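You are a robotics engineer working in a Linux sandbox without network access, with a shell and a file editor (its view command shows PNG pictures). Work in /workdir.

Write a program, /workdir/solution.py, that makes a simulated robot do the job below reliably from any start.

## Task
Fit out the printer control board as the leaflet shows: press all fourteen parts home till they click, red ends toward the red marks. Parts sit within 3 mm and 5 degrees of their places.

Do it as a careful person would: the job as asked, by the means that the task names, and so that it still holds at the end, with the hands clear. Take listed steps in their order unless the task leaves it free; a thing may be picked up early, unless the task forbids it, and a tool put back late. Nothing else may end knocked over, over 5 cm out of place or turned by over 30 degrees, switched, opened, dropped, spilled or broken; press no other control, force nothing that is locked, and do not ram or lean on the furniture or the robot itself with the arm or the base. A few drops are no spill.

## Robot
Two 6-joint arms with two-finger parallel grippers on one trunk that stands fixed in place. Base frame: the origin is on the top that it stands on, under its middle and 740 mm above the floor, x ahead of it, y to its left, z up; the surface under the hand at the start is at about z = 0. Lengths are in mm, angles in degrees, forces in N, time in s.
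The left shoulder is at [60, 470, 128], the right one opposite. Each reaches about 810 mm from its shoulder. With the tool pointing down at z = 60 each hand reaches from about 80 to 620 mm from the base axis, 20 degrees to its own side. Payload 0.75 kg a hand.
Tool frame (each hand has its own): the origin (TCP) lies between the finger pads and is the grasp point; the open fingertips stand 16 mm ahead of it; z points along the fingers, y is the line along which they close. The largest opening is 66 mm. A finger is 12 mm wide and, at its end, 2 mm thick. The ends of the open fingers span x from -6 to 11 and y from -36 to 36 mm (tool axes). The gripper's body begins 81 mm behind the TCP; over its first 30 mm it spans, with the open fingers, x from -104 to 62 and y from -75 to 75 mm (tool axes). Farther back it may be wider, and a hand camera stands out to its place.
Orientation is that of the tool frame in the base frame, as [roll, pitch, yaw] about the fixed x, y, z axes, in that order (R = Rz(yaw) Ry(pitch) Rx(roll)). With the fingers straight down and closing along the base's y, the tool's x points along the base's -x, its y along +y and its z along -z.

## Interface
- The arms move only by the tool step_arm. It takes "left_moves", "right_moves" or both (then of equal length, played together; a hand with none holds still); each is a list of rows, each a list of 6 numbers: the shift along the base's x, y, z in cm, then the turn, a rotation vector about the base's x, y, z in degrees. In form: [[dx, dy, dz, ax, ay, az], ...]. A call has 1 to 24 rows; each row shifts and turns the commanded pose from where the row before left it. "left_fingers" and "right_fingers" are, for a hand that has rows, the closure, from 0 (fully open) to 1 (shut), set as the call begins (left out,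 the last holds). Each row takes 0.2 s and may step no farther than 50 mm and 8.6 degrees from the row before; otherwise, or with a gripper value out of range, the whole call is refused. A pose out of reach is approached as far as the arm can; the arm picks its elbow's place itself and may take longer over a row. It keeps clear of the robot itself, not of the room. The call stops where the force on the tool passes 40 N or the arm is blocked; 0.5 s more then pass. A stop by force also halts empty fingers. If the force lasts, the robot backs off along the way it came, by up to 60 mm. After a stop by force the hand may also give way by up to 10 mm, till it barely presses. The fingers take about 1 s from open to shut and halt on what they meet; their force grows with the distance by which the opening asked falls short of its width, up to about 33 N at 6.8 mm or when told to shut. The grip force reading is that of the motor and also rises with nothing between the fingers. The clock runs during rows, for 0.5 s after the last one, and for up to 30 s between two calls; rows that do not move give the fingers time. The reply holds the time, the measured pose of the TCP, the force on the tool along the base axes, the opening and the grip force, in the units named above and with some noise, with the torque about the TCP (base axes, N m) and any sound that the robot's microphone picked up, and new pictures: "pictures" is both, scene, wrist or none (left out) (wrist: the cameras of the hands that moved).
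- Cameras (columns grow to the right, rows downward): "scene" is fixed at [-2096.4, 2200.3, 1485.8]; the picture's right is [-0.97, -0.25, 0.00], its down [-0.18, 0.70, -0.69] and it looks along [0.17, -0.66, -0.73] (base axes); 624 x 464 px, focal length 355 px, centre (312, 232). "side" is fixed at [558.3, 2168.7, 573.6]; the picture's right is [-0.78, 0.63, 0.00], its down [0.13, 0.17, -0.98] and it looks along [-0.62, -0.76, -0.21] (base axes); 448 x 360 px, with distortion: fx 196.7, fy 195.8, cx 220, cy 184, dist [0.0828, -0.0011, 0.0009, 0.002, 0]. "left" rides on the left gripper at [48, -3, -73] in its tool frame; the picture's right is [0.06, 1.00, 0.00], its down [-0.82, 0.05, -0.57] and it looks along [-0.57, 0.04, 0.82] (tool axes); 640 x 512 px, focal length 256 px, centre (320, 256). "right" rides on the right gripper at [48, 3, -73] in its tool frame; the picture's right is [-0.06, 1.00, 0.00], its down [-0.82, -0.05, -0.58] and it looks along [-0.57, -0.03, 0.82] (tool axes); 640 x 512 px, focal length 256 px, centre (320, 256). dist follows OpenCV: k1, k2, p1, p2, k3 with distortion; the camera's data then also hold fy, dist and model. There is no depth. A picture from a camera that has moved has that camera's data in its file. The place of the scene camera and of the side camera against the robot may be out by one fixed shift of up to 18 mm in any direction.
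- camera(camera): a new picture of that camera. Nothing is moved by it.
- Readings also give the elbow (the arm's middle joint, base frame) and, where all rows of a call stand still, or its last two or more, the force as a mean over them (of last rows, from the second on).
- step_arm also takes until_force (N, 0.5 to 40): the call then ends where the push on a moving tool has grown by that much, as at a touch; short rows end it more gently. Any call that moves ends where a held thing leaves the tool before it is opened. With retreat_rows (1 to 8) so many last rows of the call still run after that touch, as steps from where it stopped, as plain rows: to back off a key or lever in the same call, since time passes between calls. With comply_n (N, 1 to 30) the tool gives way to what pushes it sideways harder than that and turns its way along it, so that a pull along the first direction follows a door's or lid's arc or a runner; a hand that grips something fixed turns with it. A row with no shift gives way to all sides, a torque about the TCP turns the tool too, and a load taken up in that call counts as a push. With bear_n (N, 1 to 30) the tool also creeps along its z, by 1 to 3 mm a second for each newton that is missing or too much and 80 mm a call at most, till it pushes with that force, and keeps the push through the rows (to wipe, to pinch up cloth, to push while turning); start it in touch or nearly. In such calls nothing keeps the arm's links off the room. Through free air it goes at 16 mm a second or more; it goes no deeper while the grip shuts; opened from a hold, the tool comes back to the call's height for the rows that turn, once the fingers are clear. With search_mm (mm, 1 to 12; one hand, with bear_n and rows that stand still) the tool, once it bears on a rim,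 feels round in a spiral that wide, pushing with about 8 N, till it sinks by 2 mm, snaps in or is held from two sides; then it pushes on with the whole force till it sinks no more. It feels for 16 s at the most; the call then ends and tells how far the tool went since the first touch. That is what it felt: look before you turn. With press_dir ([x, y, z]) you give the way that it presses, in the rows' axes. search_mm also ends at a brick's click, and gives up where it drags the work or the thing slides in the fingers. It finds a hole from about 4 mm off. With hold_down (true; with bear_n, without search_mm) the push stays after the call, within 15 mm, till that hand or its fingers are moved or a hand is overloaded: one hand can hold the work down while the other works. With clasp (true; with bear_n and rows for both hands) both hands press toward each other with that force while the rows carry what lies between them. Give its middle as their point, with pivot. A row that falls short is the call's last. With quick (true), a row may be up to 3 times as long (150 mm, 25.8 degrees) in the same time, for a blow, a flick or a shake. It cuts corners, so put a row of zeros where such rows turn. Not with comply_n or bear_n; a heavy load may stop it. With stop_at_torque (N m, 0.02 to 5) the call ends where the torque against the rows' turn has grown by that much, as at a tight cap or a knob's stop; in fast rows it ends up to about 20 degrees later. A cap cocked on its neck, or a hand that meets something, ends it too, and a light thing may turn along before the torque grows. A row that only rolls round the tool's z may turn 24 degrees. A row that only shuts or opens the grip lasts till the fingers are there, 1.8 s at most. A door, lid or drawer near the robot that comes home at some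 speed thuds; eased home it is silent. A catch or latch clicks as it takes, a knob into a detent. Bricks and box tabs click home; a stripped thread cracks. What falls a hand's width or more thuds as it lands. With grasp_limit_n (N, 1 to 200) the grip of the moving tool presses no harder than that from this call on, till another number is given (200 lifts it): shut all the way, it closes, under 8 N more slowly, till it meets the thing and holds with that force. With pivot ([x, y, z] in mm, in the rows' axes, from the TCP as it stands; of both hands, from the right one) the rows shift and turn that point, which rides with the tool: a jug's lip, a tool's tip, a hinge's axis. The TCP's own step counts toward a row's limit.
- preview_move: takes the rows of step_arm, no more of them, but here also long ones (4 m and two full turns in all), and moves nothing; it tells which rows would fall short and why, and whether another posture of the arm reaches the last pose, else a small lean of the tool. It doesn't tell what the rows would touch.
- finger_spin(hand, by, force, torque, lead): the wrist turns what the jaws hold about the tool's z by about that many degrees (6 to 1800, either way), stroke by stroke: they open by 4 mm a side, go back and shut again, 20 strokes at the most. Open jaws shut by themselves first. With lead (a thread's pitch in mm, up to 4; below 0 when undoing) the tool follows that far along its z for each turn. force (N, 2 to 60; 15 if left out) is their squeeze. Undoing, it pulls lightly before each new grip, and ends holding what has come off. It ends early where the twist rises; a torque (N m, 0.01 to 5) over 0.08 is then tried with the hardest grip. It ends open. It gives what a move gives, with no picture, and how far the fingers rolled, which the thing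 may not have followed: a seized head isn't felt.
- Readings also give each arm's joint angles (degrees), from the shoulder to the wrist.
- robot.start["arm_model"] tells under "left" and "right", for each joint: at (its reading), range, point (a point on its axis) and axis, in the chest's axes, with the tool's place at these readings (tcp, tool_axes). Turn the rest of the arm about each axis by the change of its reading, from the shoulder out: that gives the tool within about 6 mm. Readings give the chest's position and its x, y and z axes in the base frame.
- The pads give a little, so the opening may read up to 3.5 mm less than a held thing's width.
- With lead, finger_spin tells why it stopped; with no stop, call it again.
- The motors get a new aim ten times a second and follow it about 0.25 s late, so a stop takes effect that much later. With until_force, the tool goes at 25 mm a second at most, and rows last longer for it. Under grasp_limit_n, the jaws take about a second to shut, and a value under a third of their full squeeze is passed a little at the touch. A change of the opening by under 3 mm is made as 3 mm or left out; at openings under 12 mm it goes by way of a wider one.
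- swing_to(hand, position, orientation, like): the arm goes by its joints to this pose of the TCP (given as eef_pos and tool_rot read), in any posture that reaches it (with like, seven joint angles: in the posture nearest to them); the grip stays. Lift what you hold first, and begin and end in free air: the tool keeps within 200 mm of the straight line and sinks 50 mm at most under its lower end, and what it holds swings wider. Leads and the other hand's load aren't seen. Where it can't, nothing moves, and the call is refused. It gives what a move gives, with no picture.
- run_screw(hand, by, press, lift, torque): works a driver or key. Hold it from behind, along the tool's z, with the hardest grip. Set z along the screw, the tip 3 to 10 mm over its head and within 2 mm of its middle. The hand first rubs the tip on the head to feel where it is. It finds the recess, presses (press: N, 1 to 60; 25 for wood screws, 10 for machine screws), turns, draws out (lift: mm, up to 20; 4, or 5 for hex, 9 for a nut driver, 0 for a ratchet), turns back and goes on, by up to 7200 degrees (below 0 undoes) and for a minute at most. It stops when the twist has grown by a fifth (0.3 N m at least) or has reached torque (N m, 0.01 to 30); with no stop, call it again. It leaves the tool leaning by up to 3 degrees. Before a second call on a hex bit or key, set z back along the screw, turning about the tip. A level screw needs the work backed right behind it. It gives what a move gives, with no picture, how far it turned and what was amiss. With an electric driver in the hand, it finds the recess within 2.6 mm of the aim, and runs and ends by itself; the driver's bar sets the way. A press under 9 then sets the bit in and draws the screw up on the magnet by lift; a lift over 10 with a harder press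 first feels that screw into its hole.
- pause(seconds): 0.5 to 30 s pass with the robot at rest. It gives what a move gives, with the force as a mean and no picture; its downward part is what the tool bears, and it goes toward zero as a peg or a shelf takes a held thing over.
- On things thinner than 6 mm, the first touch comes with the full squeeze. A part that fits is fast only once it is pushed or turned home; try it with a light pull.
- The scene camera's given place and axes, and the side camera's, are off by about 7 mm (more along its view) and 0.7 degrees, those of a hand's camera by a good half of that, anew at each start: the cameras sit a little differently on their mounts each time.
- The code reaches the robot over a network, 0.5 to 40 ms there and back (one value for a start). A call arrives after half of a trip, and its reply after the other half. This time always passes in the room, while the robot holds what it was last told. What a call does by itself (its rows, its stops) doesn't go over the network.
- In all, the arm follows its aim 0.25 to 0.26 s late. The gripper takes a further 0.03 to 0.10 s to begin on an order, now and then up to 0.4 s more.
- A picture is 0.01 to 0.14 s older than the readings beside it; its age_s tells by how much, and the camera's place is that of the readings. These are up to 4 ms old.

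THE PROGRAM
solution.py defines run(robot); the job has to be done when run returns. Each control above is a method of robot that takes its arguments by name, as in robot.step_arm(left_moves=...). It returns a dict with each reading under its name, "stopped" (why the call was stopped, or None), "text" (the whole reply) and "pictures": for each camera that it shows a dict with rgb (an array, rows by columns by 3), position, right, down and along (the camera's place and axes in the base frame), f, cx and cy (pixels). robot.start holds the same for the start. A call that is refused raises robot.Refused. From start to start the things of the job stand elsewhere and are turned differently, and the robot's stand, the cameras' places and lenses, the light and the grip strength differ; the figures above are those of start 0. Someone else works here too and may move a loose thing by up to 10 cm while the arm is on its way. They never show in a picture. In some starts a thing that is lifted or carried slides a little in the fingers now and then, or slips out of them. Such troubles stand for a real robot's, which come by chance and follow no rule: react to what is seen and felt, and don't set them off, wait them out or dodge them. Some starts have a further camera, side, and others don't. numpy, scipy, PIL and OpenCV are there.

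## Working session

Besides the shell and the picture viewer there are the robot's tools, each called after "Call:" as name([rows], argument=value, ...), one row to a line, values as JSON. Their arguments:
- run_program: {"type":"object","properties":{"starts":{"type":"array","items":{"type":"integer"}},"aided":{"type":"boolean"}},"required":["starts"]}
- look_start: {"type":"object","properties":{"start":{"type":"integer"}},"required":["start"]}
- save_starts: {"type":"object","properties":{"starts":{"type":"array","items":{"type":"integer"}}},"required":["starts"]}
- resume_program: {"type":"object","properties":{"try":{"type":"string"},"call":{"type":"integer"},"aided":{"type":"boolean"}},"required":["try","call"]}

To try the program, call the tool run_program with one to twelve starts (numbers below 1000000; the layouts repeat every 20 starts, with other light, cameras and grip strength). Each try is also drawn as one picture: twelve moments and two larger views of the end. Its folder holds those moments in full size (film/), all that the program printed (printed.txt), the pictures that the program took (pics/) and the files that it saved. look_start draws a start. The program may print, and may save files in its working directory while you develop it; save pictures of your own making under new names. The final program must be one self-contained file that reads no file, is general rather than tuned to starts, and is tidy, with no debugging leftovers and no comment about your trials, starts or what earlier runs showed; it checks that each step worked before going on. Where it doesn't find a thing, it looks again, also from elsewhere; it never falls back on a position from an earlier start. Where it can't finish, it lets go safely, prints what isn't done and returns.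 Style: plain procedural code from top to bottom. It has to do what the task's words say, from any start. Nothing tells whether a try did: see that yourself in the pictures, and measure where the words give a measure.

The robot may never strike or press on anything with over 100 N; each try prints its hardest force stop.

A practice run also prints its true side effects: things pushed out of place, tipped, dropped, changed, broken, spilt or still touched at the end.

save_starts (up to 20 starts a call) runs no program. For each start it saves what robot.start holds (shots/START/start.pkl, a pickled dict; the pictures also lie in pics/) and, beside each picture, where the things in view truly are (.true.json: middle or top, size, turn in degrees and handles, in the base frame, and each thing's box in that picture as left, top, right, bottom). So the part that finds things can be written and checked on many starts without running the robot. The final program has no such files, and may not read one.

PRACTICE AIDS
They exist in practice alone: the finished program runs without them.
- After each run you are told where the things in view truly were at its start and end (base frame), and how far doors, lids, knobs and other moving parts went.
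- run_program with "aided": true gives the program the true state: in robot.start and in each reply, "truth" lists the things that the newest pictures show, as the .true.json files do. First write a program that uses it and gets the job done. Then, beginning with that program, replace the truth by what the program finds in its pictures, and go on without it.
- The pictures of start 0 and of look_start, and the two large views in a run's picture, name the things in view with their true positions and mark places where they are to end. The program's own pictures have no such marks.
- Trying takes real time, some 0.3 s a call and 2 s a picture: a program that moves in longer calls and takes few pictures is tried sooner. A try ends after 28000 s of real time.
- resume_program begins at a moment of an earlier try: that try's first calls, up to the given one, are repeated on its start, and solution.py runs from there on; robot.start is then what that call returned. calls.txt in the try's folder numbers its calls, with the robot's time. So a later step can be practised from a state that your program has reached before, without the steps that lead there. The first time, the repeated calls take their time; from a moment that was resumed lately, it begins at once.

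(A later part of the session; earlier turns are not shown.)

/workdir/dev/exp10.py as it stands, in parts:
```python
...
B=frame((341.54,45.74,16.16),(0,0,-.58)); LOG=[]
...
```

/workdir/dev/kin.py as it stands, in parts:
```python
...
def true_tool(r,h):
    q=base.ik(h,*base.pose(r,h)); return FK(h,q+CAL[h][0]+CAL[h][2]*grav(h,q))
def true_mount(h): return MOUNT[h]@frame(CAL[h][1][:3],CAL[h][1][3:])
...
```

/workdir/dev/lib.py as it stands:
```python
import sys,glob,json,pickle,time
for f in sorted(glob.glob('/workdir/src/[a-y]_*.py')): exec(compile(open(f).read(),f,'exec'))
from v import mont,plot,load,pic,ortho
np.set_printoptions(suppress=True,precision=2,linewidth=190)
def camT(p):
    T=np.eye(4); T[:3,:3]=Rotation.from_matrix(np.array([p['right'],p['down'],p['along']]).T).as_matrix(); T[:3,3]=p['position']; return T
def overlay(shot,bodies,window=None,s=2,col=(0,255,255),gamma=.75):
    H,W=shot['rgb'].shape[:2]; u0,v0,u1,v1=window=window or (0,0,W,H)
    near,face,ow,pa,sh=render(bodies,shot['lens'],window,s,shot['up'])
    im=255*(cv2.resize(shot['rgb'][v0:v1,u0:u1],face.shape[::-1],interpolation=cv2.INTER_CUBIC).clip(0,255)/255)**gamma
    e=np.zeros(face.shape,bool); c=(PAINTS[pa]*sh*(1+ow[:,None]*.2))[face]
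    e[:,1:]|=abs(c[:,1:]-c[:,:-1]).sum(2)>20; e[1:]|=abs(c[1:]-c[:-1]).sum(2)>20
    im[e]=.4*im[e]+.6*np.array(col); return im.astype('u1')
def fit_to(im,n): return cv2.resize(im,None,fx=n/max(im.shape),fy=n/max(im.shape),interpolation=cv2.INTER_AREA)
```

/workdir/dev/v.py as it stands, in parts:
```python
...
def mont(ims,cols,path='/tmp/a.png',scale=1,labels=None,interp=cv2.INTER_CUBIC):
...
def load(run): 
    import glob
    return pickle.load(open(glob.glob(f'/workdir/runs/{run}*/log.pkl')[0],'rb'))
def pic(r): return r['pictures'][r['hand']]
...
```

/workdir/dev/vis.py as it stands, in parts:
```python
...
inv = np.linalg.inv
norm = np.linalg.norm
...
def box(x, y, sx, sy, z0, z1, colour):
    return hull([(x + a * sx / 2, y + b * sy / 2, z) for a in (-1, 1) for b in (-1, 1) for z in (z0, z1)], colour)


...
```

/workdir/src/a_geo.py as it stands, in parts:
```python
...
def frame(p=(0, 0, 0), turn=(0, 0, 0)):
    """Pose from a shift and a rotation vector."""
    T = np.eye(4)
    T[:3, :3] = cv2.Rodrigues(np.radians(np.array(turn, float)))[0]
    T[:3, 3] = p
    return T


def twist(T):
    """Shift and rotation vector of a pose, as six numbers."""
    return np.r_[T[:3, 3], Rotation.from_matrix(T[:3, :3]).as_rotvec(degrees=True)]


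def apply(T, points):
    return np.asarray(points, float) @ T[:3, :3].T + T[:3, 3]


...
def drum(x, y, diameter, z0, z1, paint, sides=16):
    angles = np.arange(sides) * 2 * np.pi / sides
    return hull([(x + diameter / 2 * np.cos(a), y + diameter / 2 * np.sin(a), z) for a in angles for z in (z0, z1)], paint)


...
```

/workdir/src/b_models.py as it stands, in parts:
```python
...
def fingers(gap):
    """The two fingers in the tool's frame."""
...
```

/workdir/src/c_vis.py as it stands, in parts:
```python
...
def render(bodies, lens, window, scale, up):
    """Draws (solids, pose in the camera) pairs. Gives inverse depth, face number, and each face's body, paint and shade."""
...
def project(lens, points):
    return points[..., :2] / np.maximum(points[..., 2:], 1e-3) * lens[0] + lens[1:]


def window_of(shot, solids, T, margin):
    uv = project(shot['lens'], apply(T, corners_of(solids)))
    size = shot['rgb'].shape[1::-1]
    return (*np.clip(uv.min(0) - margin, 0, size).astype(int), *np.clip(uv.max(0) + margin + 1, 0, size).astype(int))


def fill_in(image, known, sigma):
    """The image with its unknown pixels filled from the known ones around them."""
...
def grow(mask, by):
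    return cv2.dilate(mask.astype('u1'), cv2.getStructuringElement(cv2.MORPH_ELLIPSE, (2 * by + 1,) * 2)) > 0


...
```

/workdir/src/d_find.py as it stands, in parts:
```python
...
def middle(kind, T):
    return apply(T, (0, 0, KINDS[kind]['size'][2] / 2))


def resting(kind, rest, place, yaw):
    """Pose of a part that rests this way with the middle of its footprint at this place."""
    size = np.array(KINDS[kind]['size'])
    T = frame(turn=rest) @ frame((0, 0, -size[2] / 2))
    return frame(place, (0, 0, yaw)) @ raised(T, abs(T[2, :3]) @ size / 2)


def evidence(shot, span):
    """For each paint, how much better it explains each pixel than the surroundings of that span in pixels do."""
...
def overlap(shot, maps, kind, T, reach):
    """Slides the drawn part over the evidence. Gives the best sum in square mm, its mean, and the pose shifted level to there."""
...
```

View /tmp/a.png

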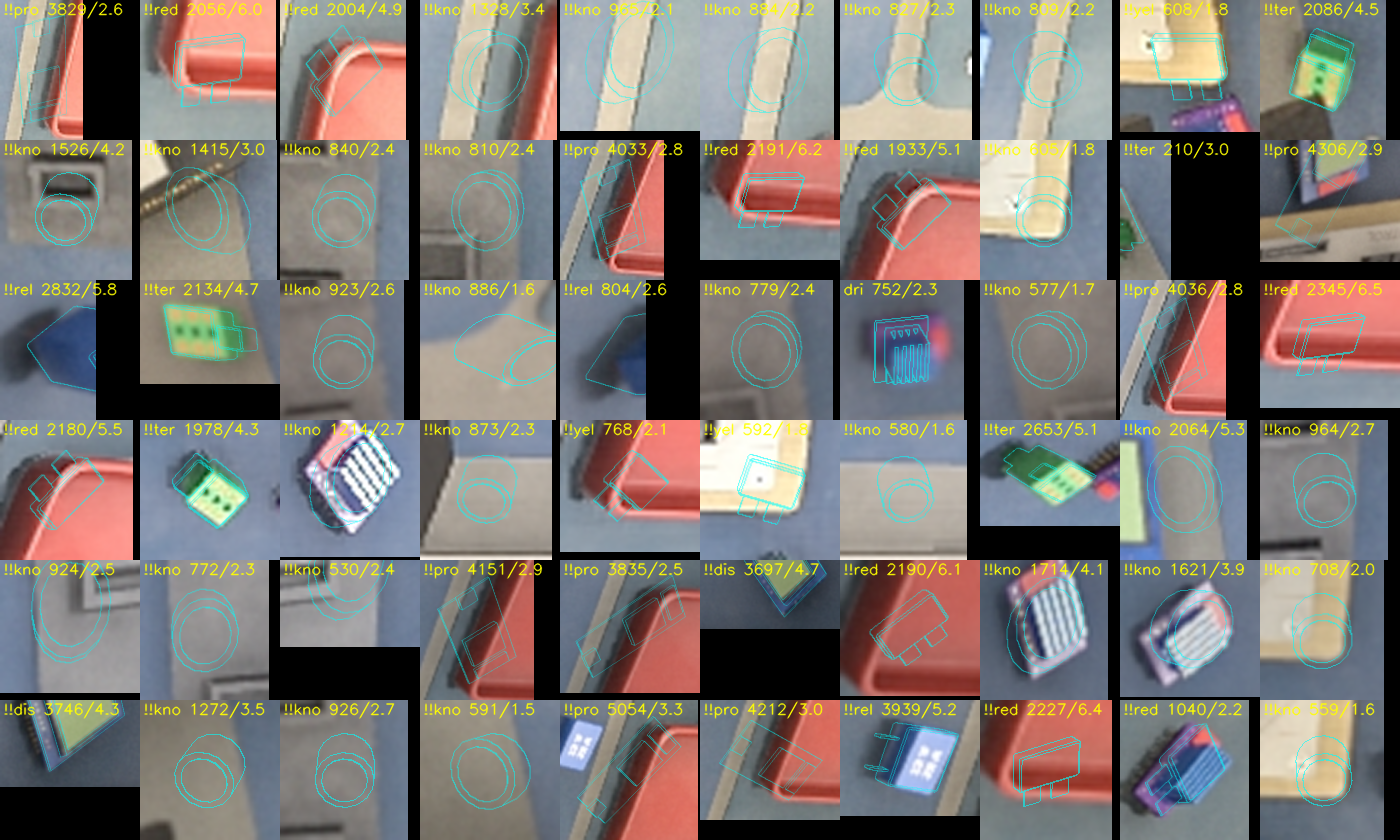

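```bash
cd /workdir && cat > dev/pfit.py <<'EOF'
from lib import *
import kin
L7=load('007')
PP=dict(proc=(260,-212,8),termL=(238,-166,9),term=(428,-181,14),fuseR=(323,-194,4),disp=(126,-37,8),knob=(222,1,10),fuseY=(187,56,5),drv=(242,254,14),relay=(410,279,17),relayL=(443,115,10))
def shot7(r):
    p=pic(r); C=kin.true_tool(r,r['hand'])@kin.true_mount(r['hand']); C[:3,3]+=(3,2.2,3.8)
    s=dict(rgb=p['rgb'].astype('f'),lens=np.array([p['f'],p['cx'],p['cy']]),up=C[2,:3],pose=C)
    s['hidden']=grow(render([(fingers(r[r['hand']+'_finger_gap']),inv(kin.true_mount(r['hand'])))],s['lens'],(0,0,640,512),1,s['up'])[1]>0,6); return s
def hdr(n,y,top,th,h):
    return [box(0,s*y,2.54*n,2.5,top-th-h,top-th,BLACK) for s in(-1,1)]+[box((k-(n-1)/2)*2.54,s*y,.7,.7,0,top+.4,GOLD) for s in(-1,1) for k in range(n)]
def proc(p): return [box(26.5-p[0]/2-.5,0,p[0],26,p[1]-p[2],p[1],BLACK),box(p[3],0,p[4],p[5],p[1],p[6],SILVER,.3),box(p[7],0,p[8],p[9],p[1],p[10],RED,.3),box(p[11],0,p[12],p[13],p[1],p[14],SILVER,.3)]+hdr(15,p[15],p[1],p[2],p[16])
def disp(p): return [box(0,0,46,32,p[0]-p[1],p[0],BLUE),box(p[2],0,p[3],p[4],p[0],p[5],BLACK,.3),box(p[6],0,p[7],p[8],p[0],p[9],RED,.3),box(p[2],0,p[10],p[11],p[5],p[5]+.15,LIME)]+hdr(12,p[12],p[0],p[1],p[13])
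def drv(p): return [box(0,0,p[0],p[1],p[2]-p[3],p[2],PURPLE),box(p[4],0,p[5],p[6],p[2],p[2]+p[13],BLUE),box(p[8],0,p[9],p[10],p[2],p[11],RED,.3)]+[box(p[4],k*(p[6]-p[12])/4,p[5],p[12],p[2]+p[13],p[7],BLUE) for k in range(-2,3)]+hdr(8,6.35,p[2],p[3],p[14])
def term(p): return [box(0,0,p[0],p[1],p[2],p[3],GREEN,p[9]),box(0,0,p[4],p[5],0,p[2]+1,GREEN,.5)]+[box(k*p[6],s*p[7],p[8],p[8],p[3],p[3]+(p[10] if s else .1),ORANGE if s else BLACK) for k in(-1,0,1) for s in(-1,0,1)]
def fus(p): return [box(0,0,p[0],p[1],p[2],p[3],YELLOW,p[6])]+[box(s*p[4],0,p[5],.8,0,p[2],SILVER) for s in(-1,1)]
def relay(p): return [box(0,0,p[0],p[1],p[2],p[3],BLUE,p[6])]+[box(s*p[4],0,.8,p[5],0,p[2],GOLD) for s in(-1,1)]
def knob(p): return [drum(0,0,p[0],0,p[1],BLACK),drum(0,0,p[2],p[1],p[1]+.3,SILVER)]
# value, prior sigma
JOBS=dict(proc=('processor',proc,[(52,.3),(10.5,1),(1.6,.1),(7,1),(17,1),(17,1),(13.7,.3),(22,1),(6,1),(17,1),(12.5,1),(-23,1),(7,1),(8,1),(13.5,.5),(11.43,.05),(2.5,.3)],[('proc',UPRIGHT,-70)]),
 disp=('display',disp,[(10.5,1),(1.6,.1),(-2,1),(37.5,1),(22,1),(15.7,.3),(20.4,1),(4.3,1),(17,1),(12.5,1),(34.5,1),(20,1),(14,.3),(2.5,.3)],[('disp',UPRIGHT,-43)]),
 drv=('driver',drv,[(20.8,.2),(15.8,.2),(10.5,1),(1.6,.1),(-2,1),(12.5,1),(10,1),(23,.3),(7.8,1),(4,1),(9,1),(12.5,1),(1,.2),(2.5,1),(2.5,.3)],[('drv',UPRIGHT,36)]),
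 term=('terminal',term,[(17,.15),(14,.15),(8,1),(23.5,.3),(14,1),(6.5,1),(5,.3),(4.2,1),(2.8,1),(.6,.2),(.5,.2)],[('term',UPRIGHT,-18),('termL',ON_END,None)]),
 fuse=('yellow fuse',fus,[(19,.1),(5.2,.2),(6.6,1),(19,.25),(4.4,1),(5.2,.5),(.6,.2)],[('fuseY',ON_FACE,None)]),
 relay=('relay',relay,[(22,.1),(16,.1),(8,1),(30,.2),(6,1),(6.3,.5),(.7,.2)],[('relay',UPRIGHT,-4),('relayL',ON_FACE,None)]),
 knob=('knob',knob,[(18,.2),(15.7,.2),(14,1)],[('knob',UPRIGHT,0)]))
def photo(s,sol,T,win,cols=None,sc=3):
    near,face,ow,pa,sh=render([(sol,T)],s['lens'],win,sc,s['up']); co=PAINTS[pa]*sh; u0,v0,u1,v1=win; size=(u1-u0,v1-v0); real=s['rgb'][v0:v1,u0:u1]
    R=lambda m:cv2.resize(m,size,interpolation=cv2.INTER_AREA)
    if cols is None:
        bg=fill_in(real,~grow(R((face>0).astype('f'))>0,2),2); B=lambda m:cv2.GaussianBlur(m,(0,0),.55)
        ids=[k for k in np.unique(face) if k]; A=np.stack([B(R((face==k).astype('f'))).ravel() for k in ids],1); y=(real-(1-A.sum(1)).reshape(size[::-1])[...,None]*bg).reshape(-1,3)
        G=np.array([[pa[k]==q for q in range(14)] for k in ids])*sh[ids]; A2=A@G; m=np.linalg.solve(A2.T@A2+np.eye(14)*.3,A2.T@y+.3*PAINTS)
        c=m[pa]*sh; c[ids]=np.linalg.solve(A.T@A+np.eye(len(ids))*1.5,A.T@y+1.5*c[ids]); cols=(c.astype('f'),bg,m,A2.sum(0))
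    if len(co)!=len(cols[0]): return None,cols
    c=cols[0].copy(); c[0]=0
    return R(c[face])+(1-R((face>0).astype('f')))[...,None]*cols[1],cols
if __name__=='__main__':
  for nm in sys.argv[1:]:
    kind,fn,ps,insts=JOBS[nm]; p,sig=np.array(ps,float).T; V=[]
    for tag,rest,yaw in insts:
        W=[shot7(r) for r in L7 if r['tag']==tag]; M=[]
        for s in W:
            full=evidence(s,160); M.append({sc:np.pad(m,((40,40),(40,40),(0,0))) for sc,m in((1,full),(.5,cv2.resize(full,None,fx=.5,fy=.5,interpolation=cv2.INTER_AREA)))})
        def P(y): T=resting(kind,rest,(0,0,0),y); return frame(PP[tag]-middle(kind,T))@T
        if yaw is None: yaw=max(range(0,360,4),key=lambda y:sum(overlap(s,m,kind,P(y),8)[0] for s,m in zip(W,M)))
        for s,m in zip(W,M):
            o=overlap(s,m,kind,P(yaw),8); s['T']=inv(s['pose'])@o[2]; s['T0']=s['T'].copy()
            if o[1]>2.5: V.append(s)
        print(tag,yaw,len(W),len(V))
    n=len(p); p0=p.copy()
    for it,sg in enumerate((2,1.5,1.2,1,.8,.7,.7,.7)):
        N=n+6*len(V); H=np.zeros((N,N)); b=np.zeros(N); k0=(1e4 if it<2 else 1)/sig**2; H[:n,:n]=np.diag(k0); b[:n]=k0*(p0-p); sol=fn(p); alts=[(fn(p+.15*np.eye(n)[j]),fn(p-.15*np.eye(n)[j])) for j in range(n)]
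        for k,s in enumerate(V):
            win=window_of(s,sol,s['T'],6); u0,v0,u1,v1=win; B=lambda m,g=sg:cv2.GaussianBlur(m,(0,0),g).ravel()
            im,cols=photo(s,sol,s['T'],win); s['cols']=cols; r=B(s['rgb'][v0:v1,u0:u1],np.sqrt(sg*sg-.3))-B(im); J=np.zeros((len(r),n+6))
            for j in range(n if it<2 else 0,n+6):
                d=np.eye(6)[max(j-n,0)]*[.15,.15,.15,.4,.4,.4]
                a,c=[photo(s,alts[j][i],s['T'],win,cols)[0] if j<n else photo(s,sol,s['T']@frame(g*d[:3],g*d[3:]),win,cols)[0] for i,g in((0,1),(1,-1))]
                if a is not None and c is not None: J[:,j]=(B(a)-B(c))/2/(.15 if j<n+3 else .4)
            w=1/(1+(r/20)**2)/12**2/15; ids=np.r_[np.arange(n),n+6*k+np.arange(6)]
            H[np.ix_(ids,ids)]+=J.T@(J*w[:,None]); b[ids]+=J.T@(w*r); Pw=np.array([.1,.1,.1,.3,.3,.1]); H[ids[n:],ids[n:]]+=Pw; b[ids[n:]]+=Pw*twist(inv(s['T'])@s['T0'])
        x=np.linalg.solve(H,b)*1.3; p+=x[:n]
        for k,s in enumerate(V): d=x[n+6*k:][:6]; s['T']=s['T']@frame(d[:3],d[3:])
    print(nm,p.round(2).tolist(),'\n off',np.mean([twist(inv(s['T0'])@s['T']) for s in V],0),{q:np.median([s['cols'][2][q] for s in V if s['cols'][3][q]>10],0).round().tolist() for q in range(14) if any(s['cols'][3][q]>10 for s in V)},flush=True)
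    pickle.dump([fit_to(overlay(s,[(fn(p),s['T'])],window_of(s,fn(p),s['T'],5),4),240) for s in V[1::max(1,len(V)//3)][:3]],open(f'/tmp/pf_{nm}.pkl','wb'))
EOF
(./py dev/pfit.py proc fuse knob relay > /tmp/o1.txt 2>&1 & ./py dev/pfit.py disp drv term > /tmp/o2.txt 2>&1; wait); cat /tmp/o1.txt /tmp/o2.txt; ./py -c "
from lib import *
mont([i for n in 'proc disp drv term fuse relay knob'.split() for i in pickle.load(open(f'/tmp/pf_{n}.pkl','rb'))],6)"
```

```text
proc -70 7 7
proc [52.16, 10.47, 1.78, 6.14, 18.14, 17.3, 13.72, 22.32, 6.94, 18.16, 12.2, -23.02, 7.65, 8.86, 14.4, 11.7, 3.38] 
 off [ 0.07 -0.35  0.03 -0.12 -0.49  0.15] {0: [64.0, 55.0, 46.0], 1: [206.0, 192.0, 165.0], 2: [202.0, 66.0, 50.0], 9: [137.0, 110.0, 76.0]}
fuseY 92 6 6
fuse [19.0, 5.62, 6.47, 19.1, 4.56, 5.11, 0.8] 
 off [ 0.18  0.45  0.18 -0.12  0.73  0.31] {1: [229.0, 212.0, 177.0], 3: [257.0, 250.0, 113.0]}
knob 0 7 7
knob [17.67, 16.21, 14.18] 
 off [ 0.03 -0.1   1.81 -0.11  0.03  0.48] {0: [51.0, 48.0, 44.0], 1: [205.0, 188.0, 159.0]}
relay -4 7 6
relayL 120 6 12
relay [22.27, 16.31, 7.86, 29.98, 6.0, 5.9, 1.3] 
 off [ 0.45  0.93 -0.73  0.13 -0.29  0.06] {5: [102.0, 131.0, 186.0], 9: [174.0, 125.0, 59.0]}
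disp -43 3 3
disp [9.65, 1.42, -1.93, 38.29, 23.07, 15.54, 20.59, 4.66, 18.13, 12.32, 35.0, 20.22, 13.8, 3.07] 
 off [ 0.24  0.25  0.71  0.57 -0.32 -0.19] {0: [74.0, 71.0, 70.0], 2: [167.0, 41.0, 33.0], 5: [53.0, 76.0, 130.0], 7: [141.0, 155.0, 96.0], 9: [131.0, 104.0, 98.0]}
drv 36 7 5
drv [19.38, 15.54, 10.11, 1.49, -1.79, 11.97, 10.41, 22.69, 8.13, 3.44, 11.07, 12.99, 1.22, 3.6, 2.6] 
 off [-0.51 -0.27 -2.97  0.78 -0.05 -0.61] {0: [66.0, 62.0, 62.0], 2: [71.0, 69.0, 85.0], 5: [70.0, 95.0, 159.0], 6: [83.0, 62.0, 94.0], 9: [80.0, 70.0, 92.0]}
term -18 7 7
termL 268 7 14
term [17.17, 14.16, 7.96, 24.19, 14.84, 6.97, 5.15, 4.6, 2.84, 0.53, 0.84] 
 off [-0.53  0.25  0.03 -0.09 -0.2   0.17] {0: [48.0, 59.0, 36.0], 4: [92.0, 164.0, 87.0], 8: [199.0, 112.0, 46.0]}
```

View /tmp/a.png

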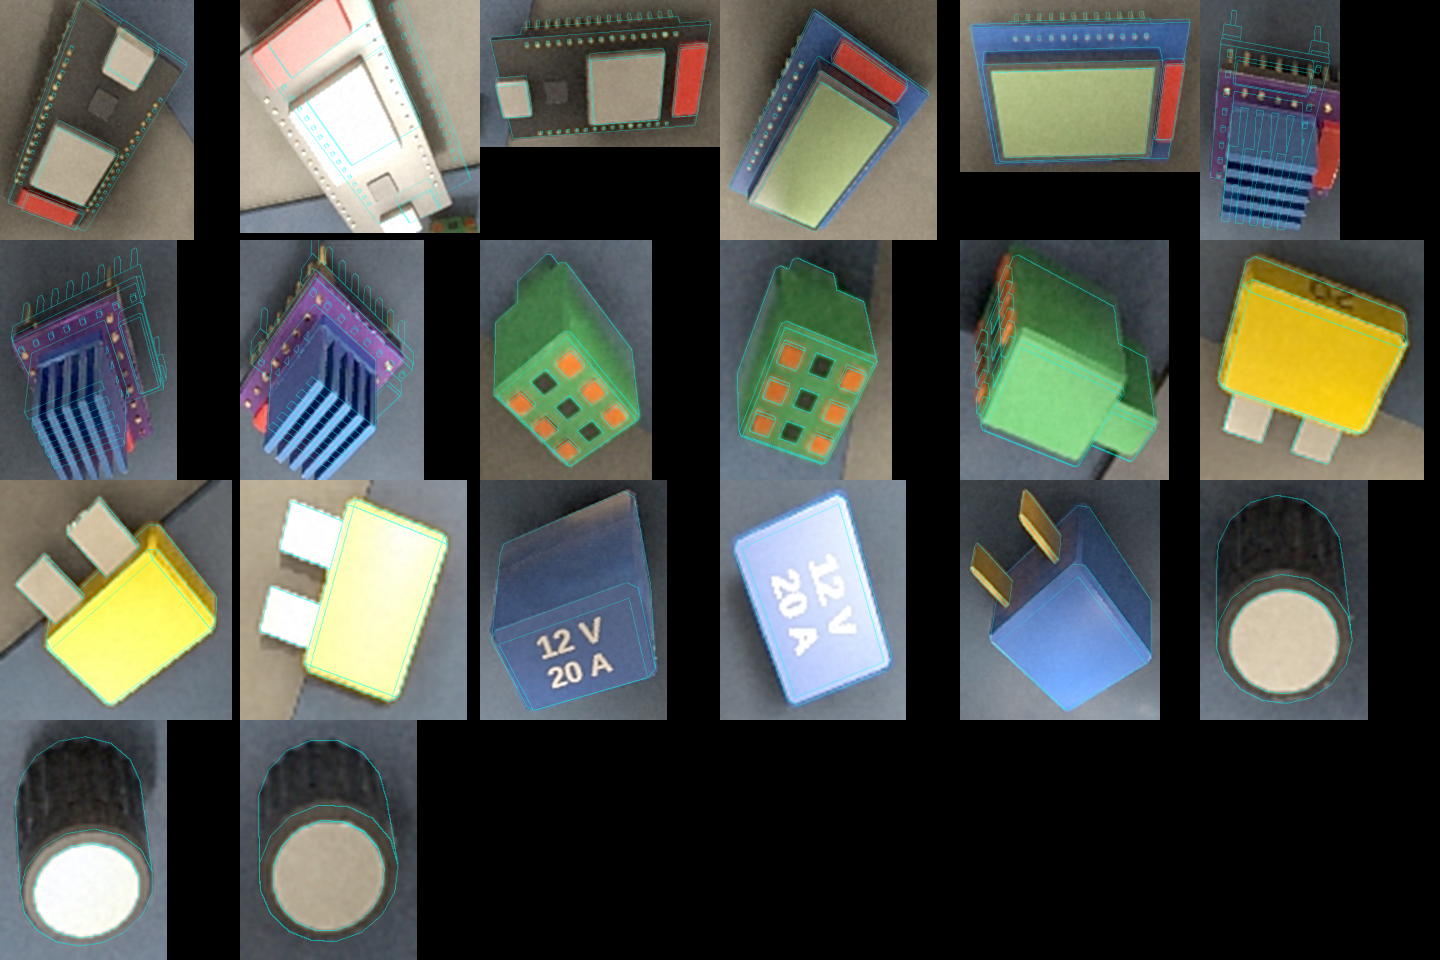

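```bash
cd /workdir && sed -i "s/\[('drv',UPRIGHT,36)\]/[('drv',UPRIGHT,-54)]/; s/if o\[1\]>2.5: V.append(s)/if o[1]>2.5 and (tag not in('proc','drv') or (s['pose'][:3,3]-PP[tag])[2]<.95*norm(s['pose'][:3,3]-PP[tag])): V.append(s)/" dev/pfit.py && (./py dev/pfit.py proc > /tmp/o1.txt 2>&1 & ./py dev/pfit.py drv > /tmp/o2.txt 2>&1; wait); cat /tmp/o1.txt /tmp/o2.txt; ./py - <<'EOF'
from pfit import *
ims=[i for n in 'proc drv'.split() for i in pickle.load(open(f'/tmp/pf_{n}.pkl','rb'))]
for r in L7:
    if r['tag'] in('proc','drv','disp'):
        s=shot7(r); d=s['pose'][:3,3]-PP[r['tag']]; print(r['tag'],round(np.degrees(np.arccos(d[2]/norm(d)))),end='; ')
mont(ims,6)
EOF
```

```text
proc -70 7 6
proc [52.26, 10.43, 1.75, 6.07, 18.14, 17.34, 13.72, 22.29, 7.01, 18.09, 12.18, -23.1, 7.68, 8.8, 14.4, 11.72, 3.42] 
 off [ 0.1  -0.5  -0.11 -0.07 -0.63  0.28] {0: [67.0, 58.0, 49.0], 1: [214.0, 198.0, 170.0], 2: [214.0, 72.0, 59.0], 9: [150.0, 129.0, 85.0]}
drv -54 7 6
drv [20.28, 15.37, 9.62, 1.62, -1.71, 12.67, 10.1, 22.83, 7.91, 4.3, 9.26, 12.43, 1.12, 2.17, 2.29] 
 off [-0.31 -0.19  0.46 -0.41  0.18 -0.59] {0: [87.0, 78.0, 73.0], 2: [233.0, 79.0, 77.0], 5: [88.0, 122.0, 190.0], 6: [107.0, 67.0, 112.0], 9: [121.0, 93.0, 84.0]}
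proc 26; proc 32; proc 36; proc 36; proc 35; proc 27; proc 1; disp 36; disp 33; disp 27; drv 23; drv 32; drv 36; drv 34; drv 28; drv 22; drv 2; 
```

View /tmp/a.png

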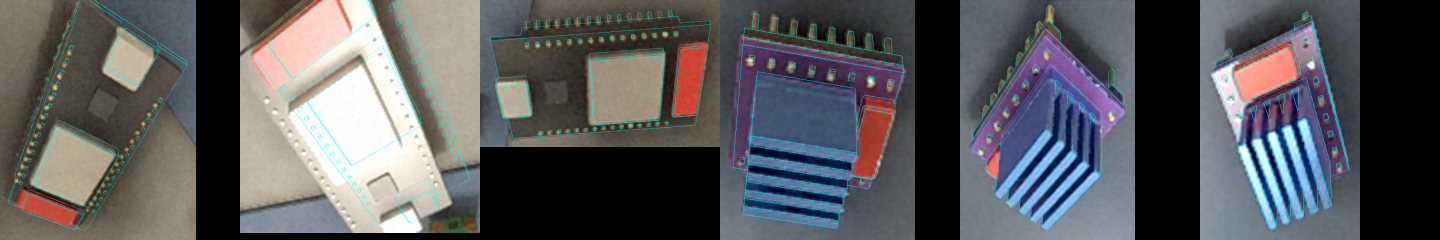

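```bash
cd /workdir && ./py - <<'EOF'
from lib import *
d=pickle.load(open('shots/0/start.pkl','rb')); ims=[]
for k in('side','scene'):
    p=d['pictures'][k]; C=camT(p); uv=project(np.array([p['f'],p['cx'],p['cy']]),apply(inv(C),(200,0,200))).astype(int); w=70 if k=='side' else 62
    ims.append(cv2.resize(p['rgb'][uv[1]-w+10:uv[1]+w-20,uv[0]-w:uv[0]+w],(700,550),interpolation=cv2.INTER_CUBIC))
mont(ims,2); print(d['text'][:1500])
EOF
```

```text
time: 0.0
left_eef_pos: [344.2, 238.4, 225.8]
left_tool_rot: [179.6, -0.5, 179.9]
left_ft_force: [-0.3, -0.3, -0.2]
left_moment: [-0.04, -0.03, -0.01]
left_finger_gap: 66.0
left_finger_force: 0.2
left_joint angles: [39.2, 1.8, 0.0, 88.2, 0.0, 90.7, 39.1]
left_elbow: [114.0, 426.0, 426.1]
right_eef_pos: [347.3, -69.6, 224.7]
right_tool_rot: [-179.4, -0.4, -179.9]
right_ft_force: [0.6, -0.1, -0.5]
right_moment: [-0.03, 0.02, 0.0]
right_finger_gap: 66.0
right_finger_force: 0.0
right_joint angles: [54.3, 30.3, 0.0, 46.6, 0.0, 103.8, 54.2]
right_elbow: [177.9, -305.2, 357.0]
chest position: [0.1, 0.3, 128.0]
chest axes: [[1.0, 0.0, 0.0], [0.0, 1.0, 0.0], [0.0, 0.0, 1.0]]
```

View /tmp/a.png

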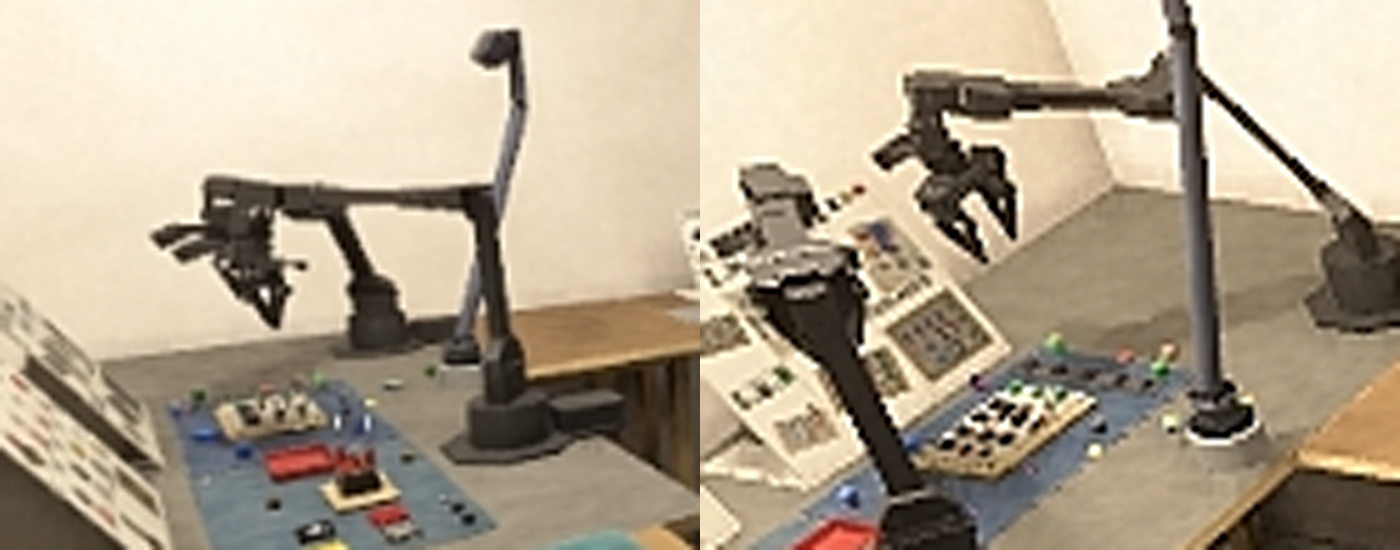

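```bash
cd /workdir && ./py - <<'EOF'
from lib import *
d=pickle.load(open('shots/0/start.pkl','rb'))
def ray(k,x,y):
    p=d['pictures'][k]; C=camT(p); L=np.array([p['f'],p['cx'],p['cy']]); uv=project(L,apply(inv(C),(200,0,200))).astype(int); w=70 if k=='side' else 62
    u=uv[0]-w+x*2*w/700; v=uv[1]-w+10+y*(2*w-30)/550; return C[:3,3],C[:3,:3]@np.r_[(np.array([u,v])-L[1:])/L[0],1]
for k,x,y in(('side',460,362),('scene',522,432)):
    o,r=ray(k,x,y); print('foot',o-r*o[2]/r[2])
for k,x,y in(('side',468,310),('side',498,215),('side',517,100),('side',495,48),('scene',512,380),('scene',493,200),('scene',480,30),('side',508,440)):
    o,r=ray(k,x,y); print(k,o-r*(o[1]-(470 if y==440 else 0))/r[1])
print(d['pictures']['side'].keys(), d['pictures']['left'].keys(), d.keys())
EOF
```

```text
foot [ -45.94 -210.1     0.  ]
foot [ 66.62 -75.38   0.  ]
side [-18.65   0.   160.4 ]
side [-97.24   0.   356.89]
side [-156.58    0.    596.16]
side [-120.29    0.    700.89]
scene [-22.33   0.   127.38]
scene [-101.37    0.    377.  ]
scene [-173.71    0.    583.46]
side [ 60.93 470.    12.99]
dict_keys(['position', 'right', 'down', 'along', 'f', 'cx', 'cy', 'fy', 'dist', 'model', 'age_s', 'rgb']) dict_keys(['position', 'right', 'down', 'along', 'f', 'cx', 'cy', 'age_s', 'rgb']) dict_keys(['stopped', 'text', 'time', 'left_eef_pos', 'left_tool_rot', 'left_ft_force', 'left_moment', 'left_finger_gap', 'left_finger_force', 'left_joint angles', 'left_elbow', 'right_eef_pos', 'right_tool_rot', 'right_ft_force', 'right_moment', 'right_finger_gap', 'right_finger_force', 'right_joint angles', 'right_elbow', 'chest position', 'chest axes', 'pictures', 'arm_model'])
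```

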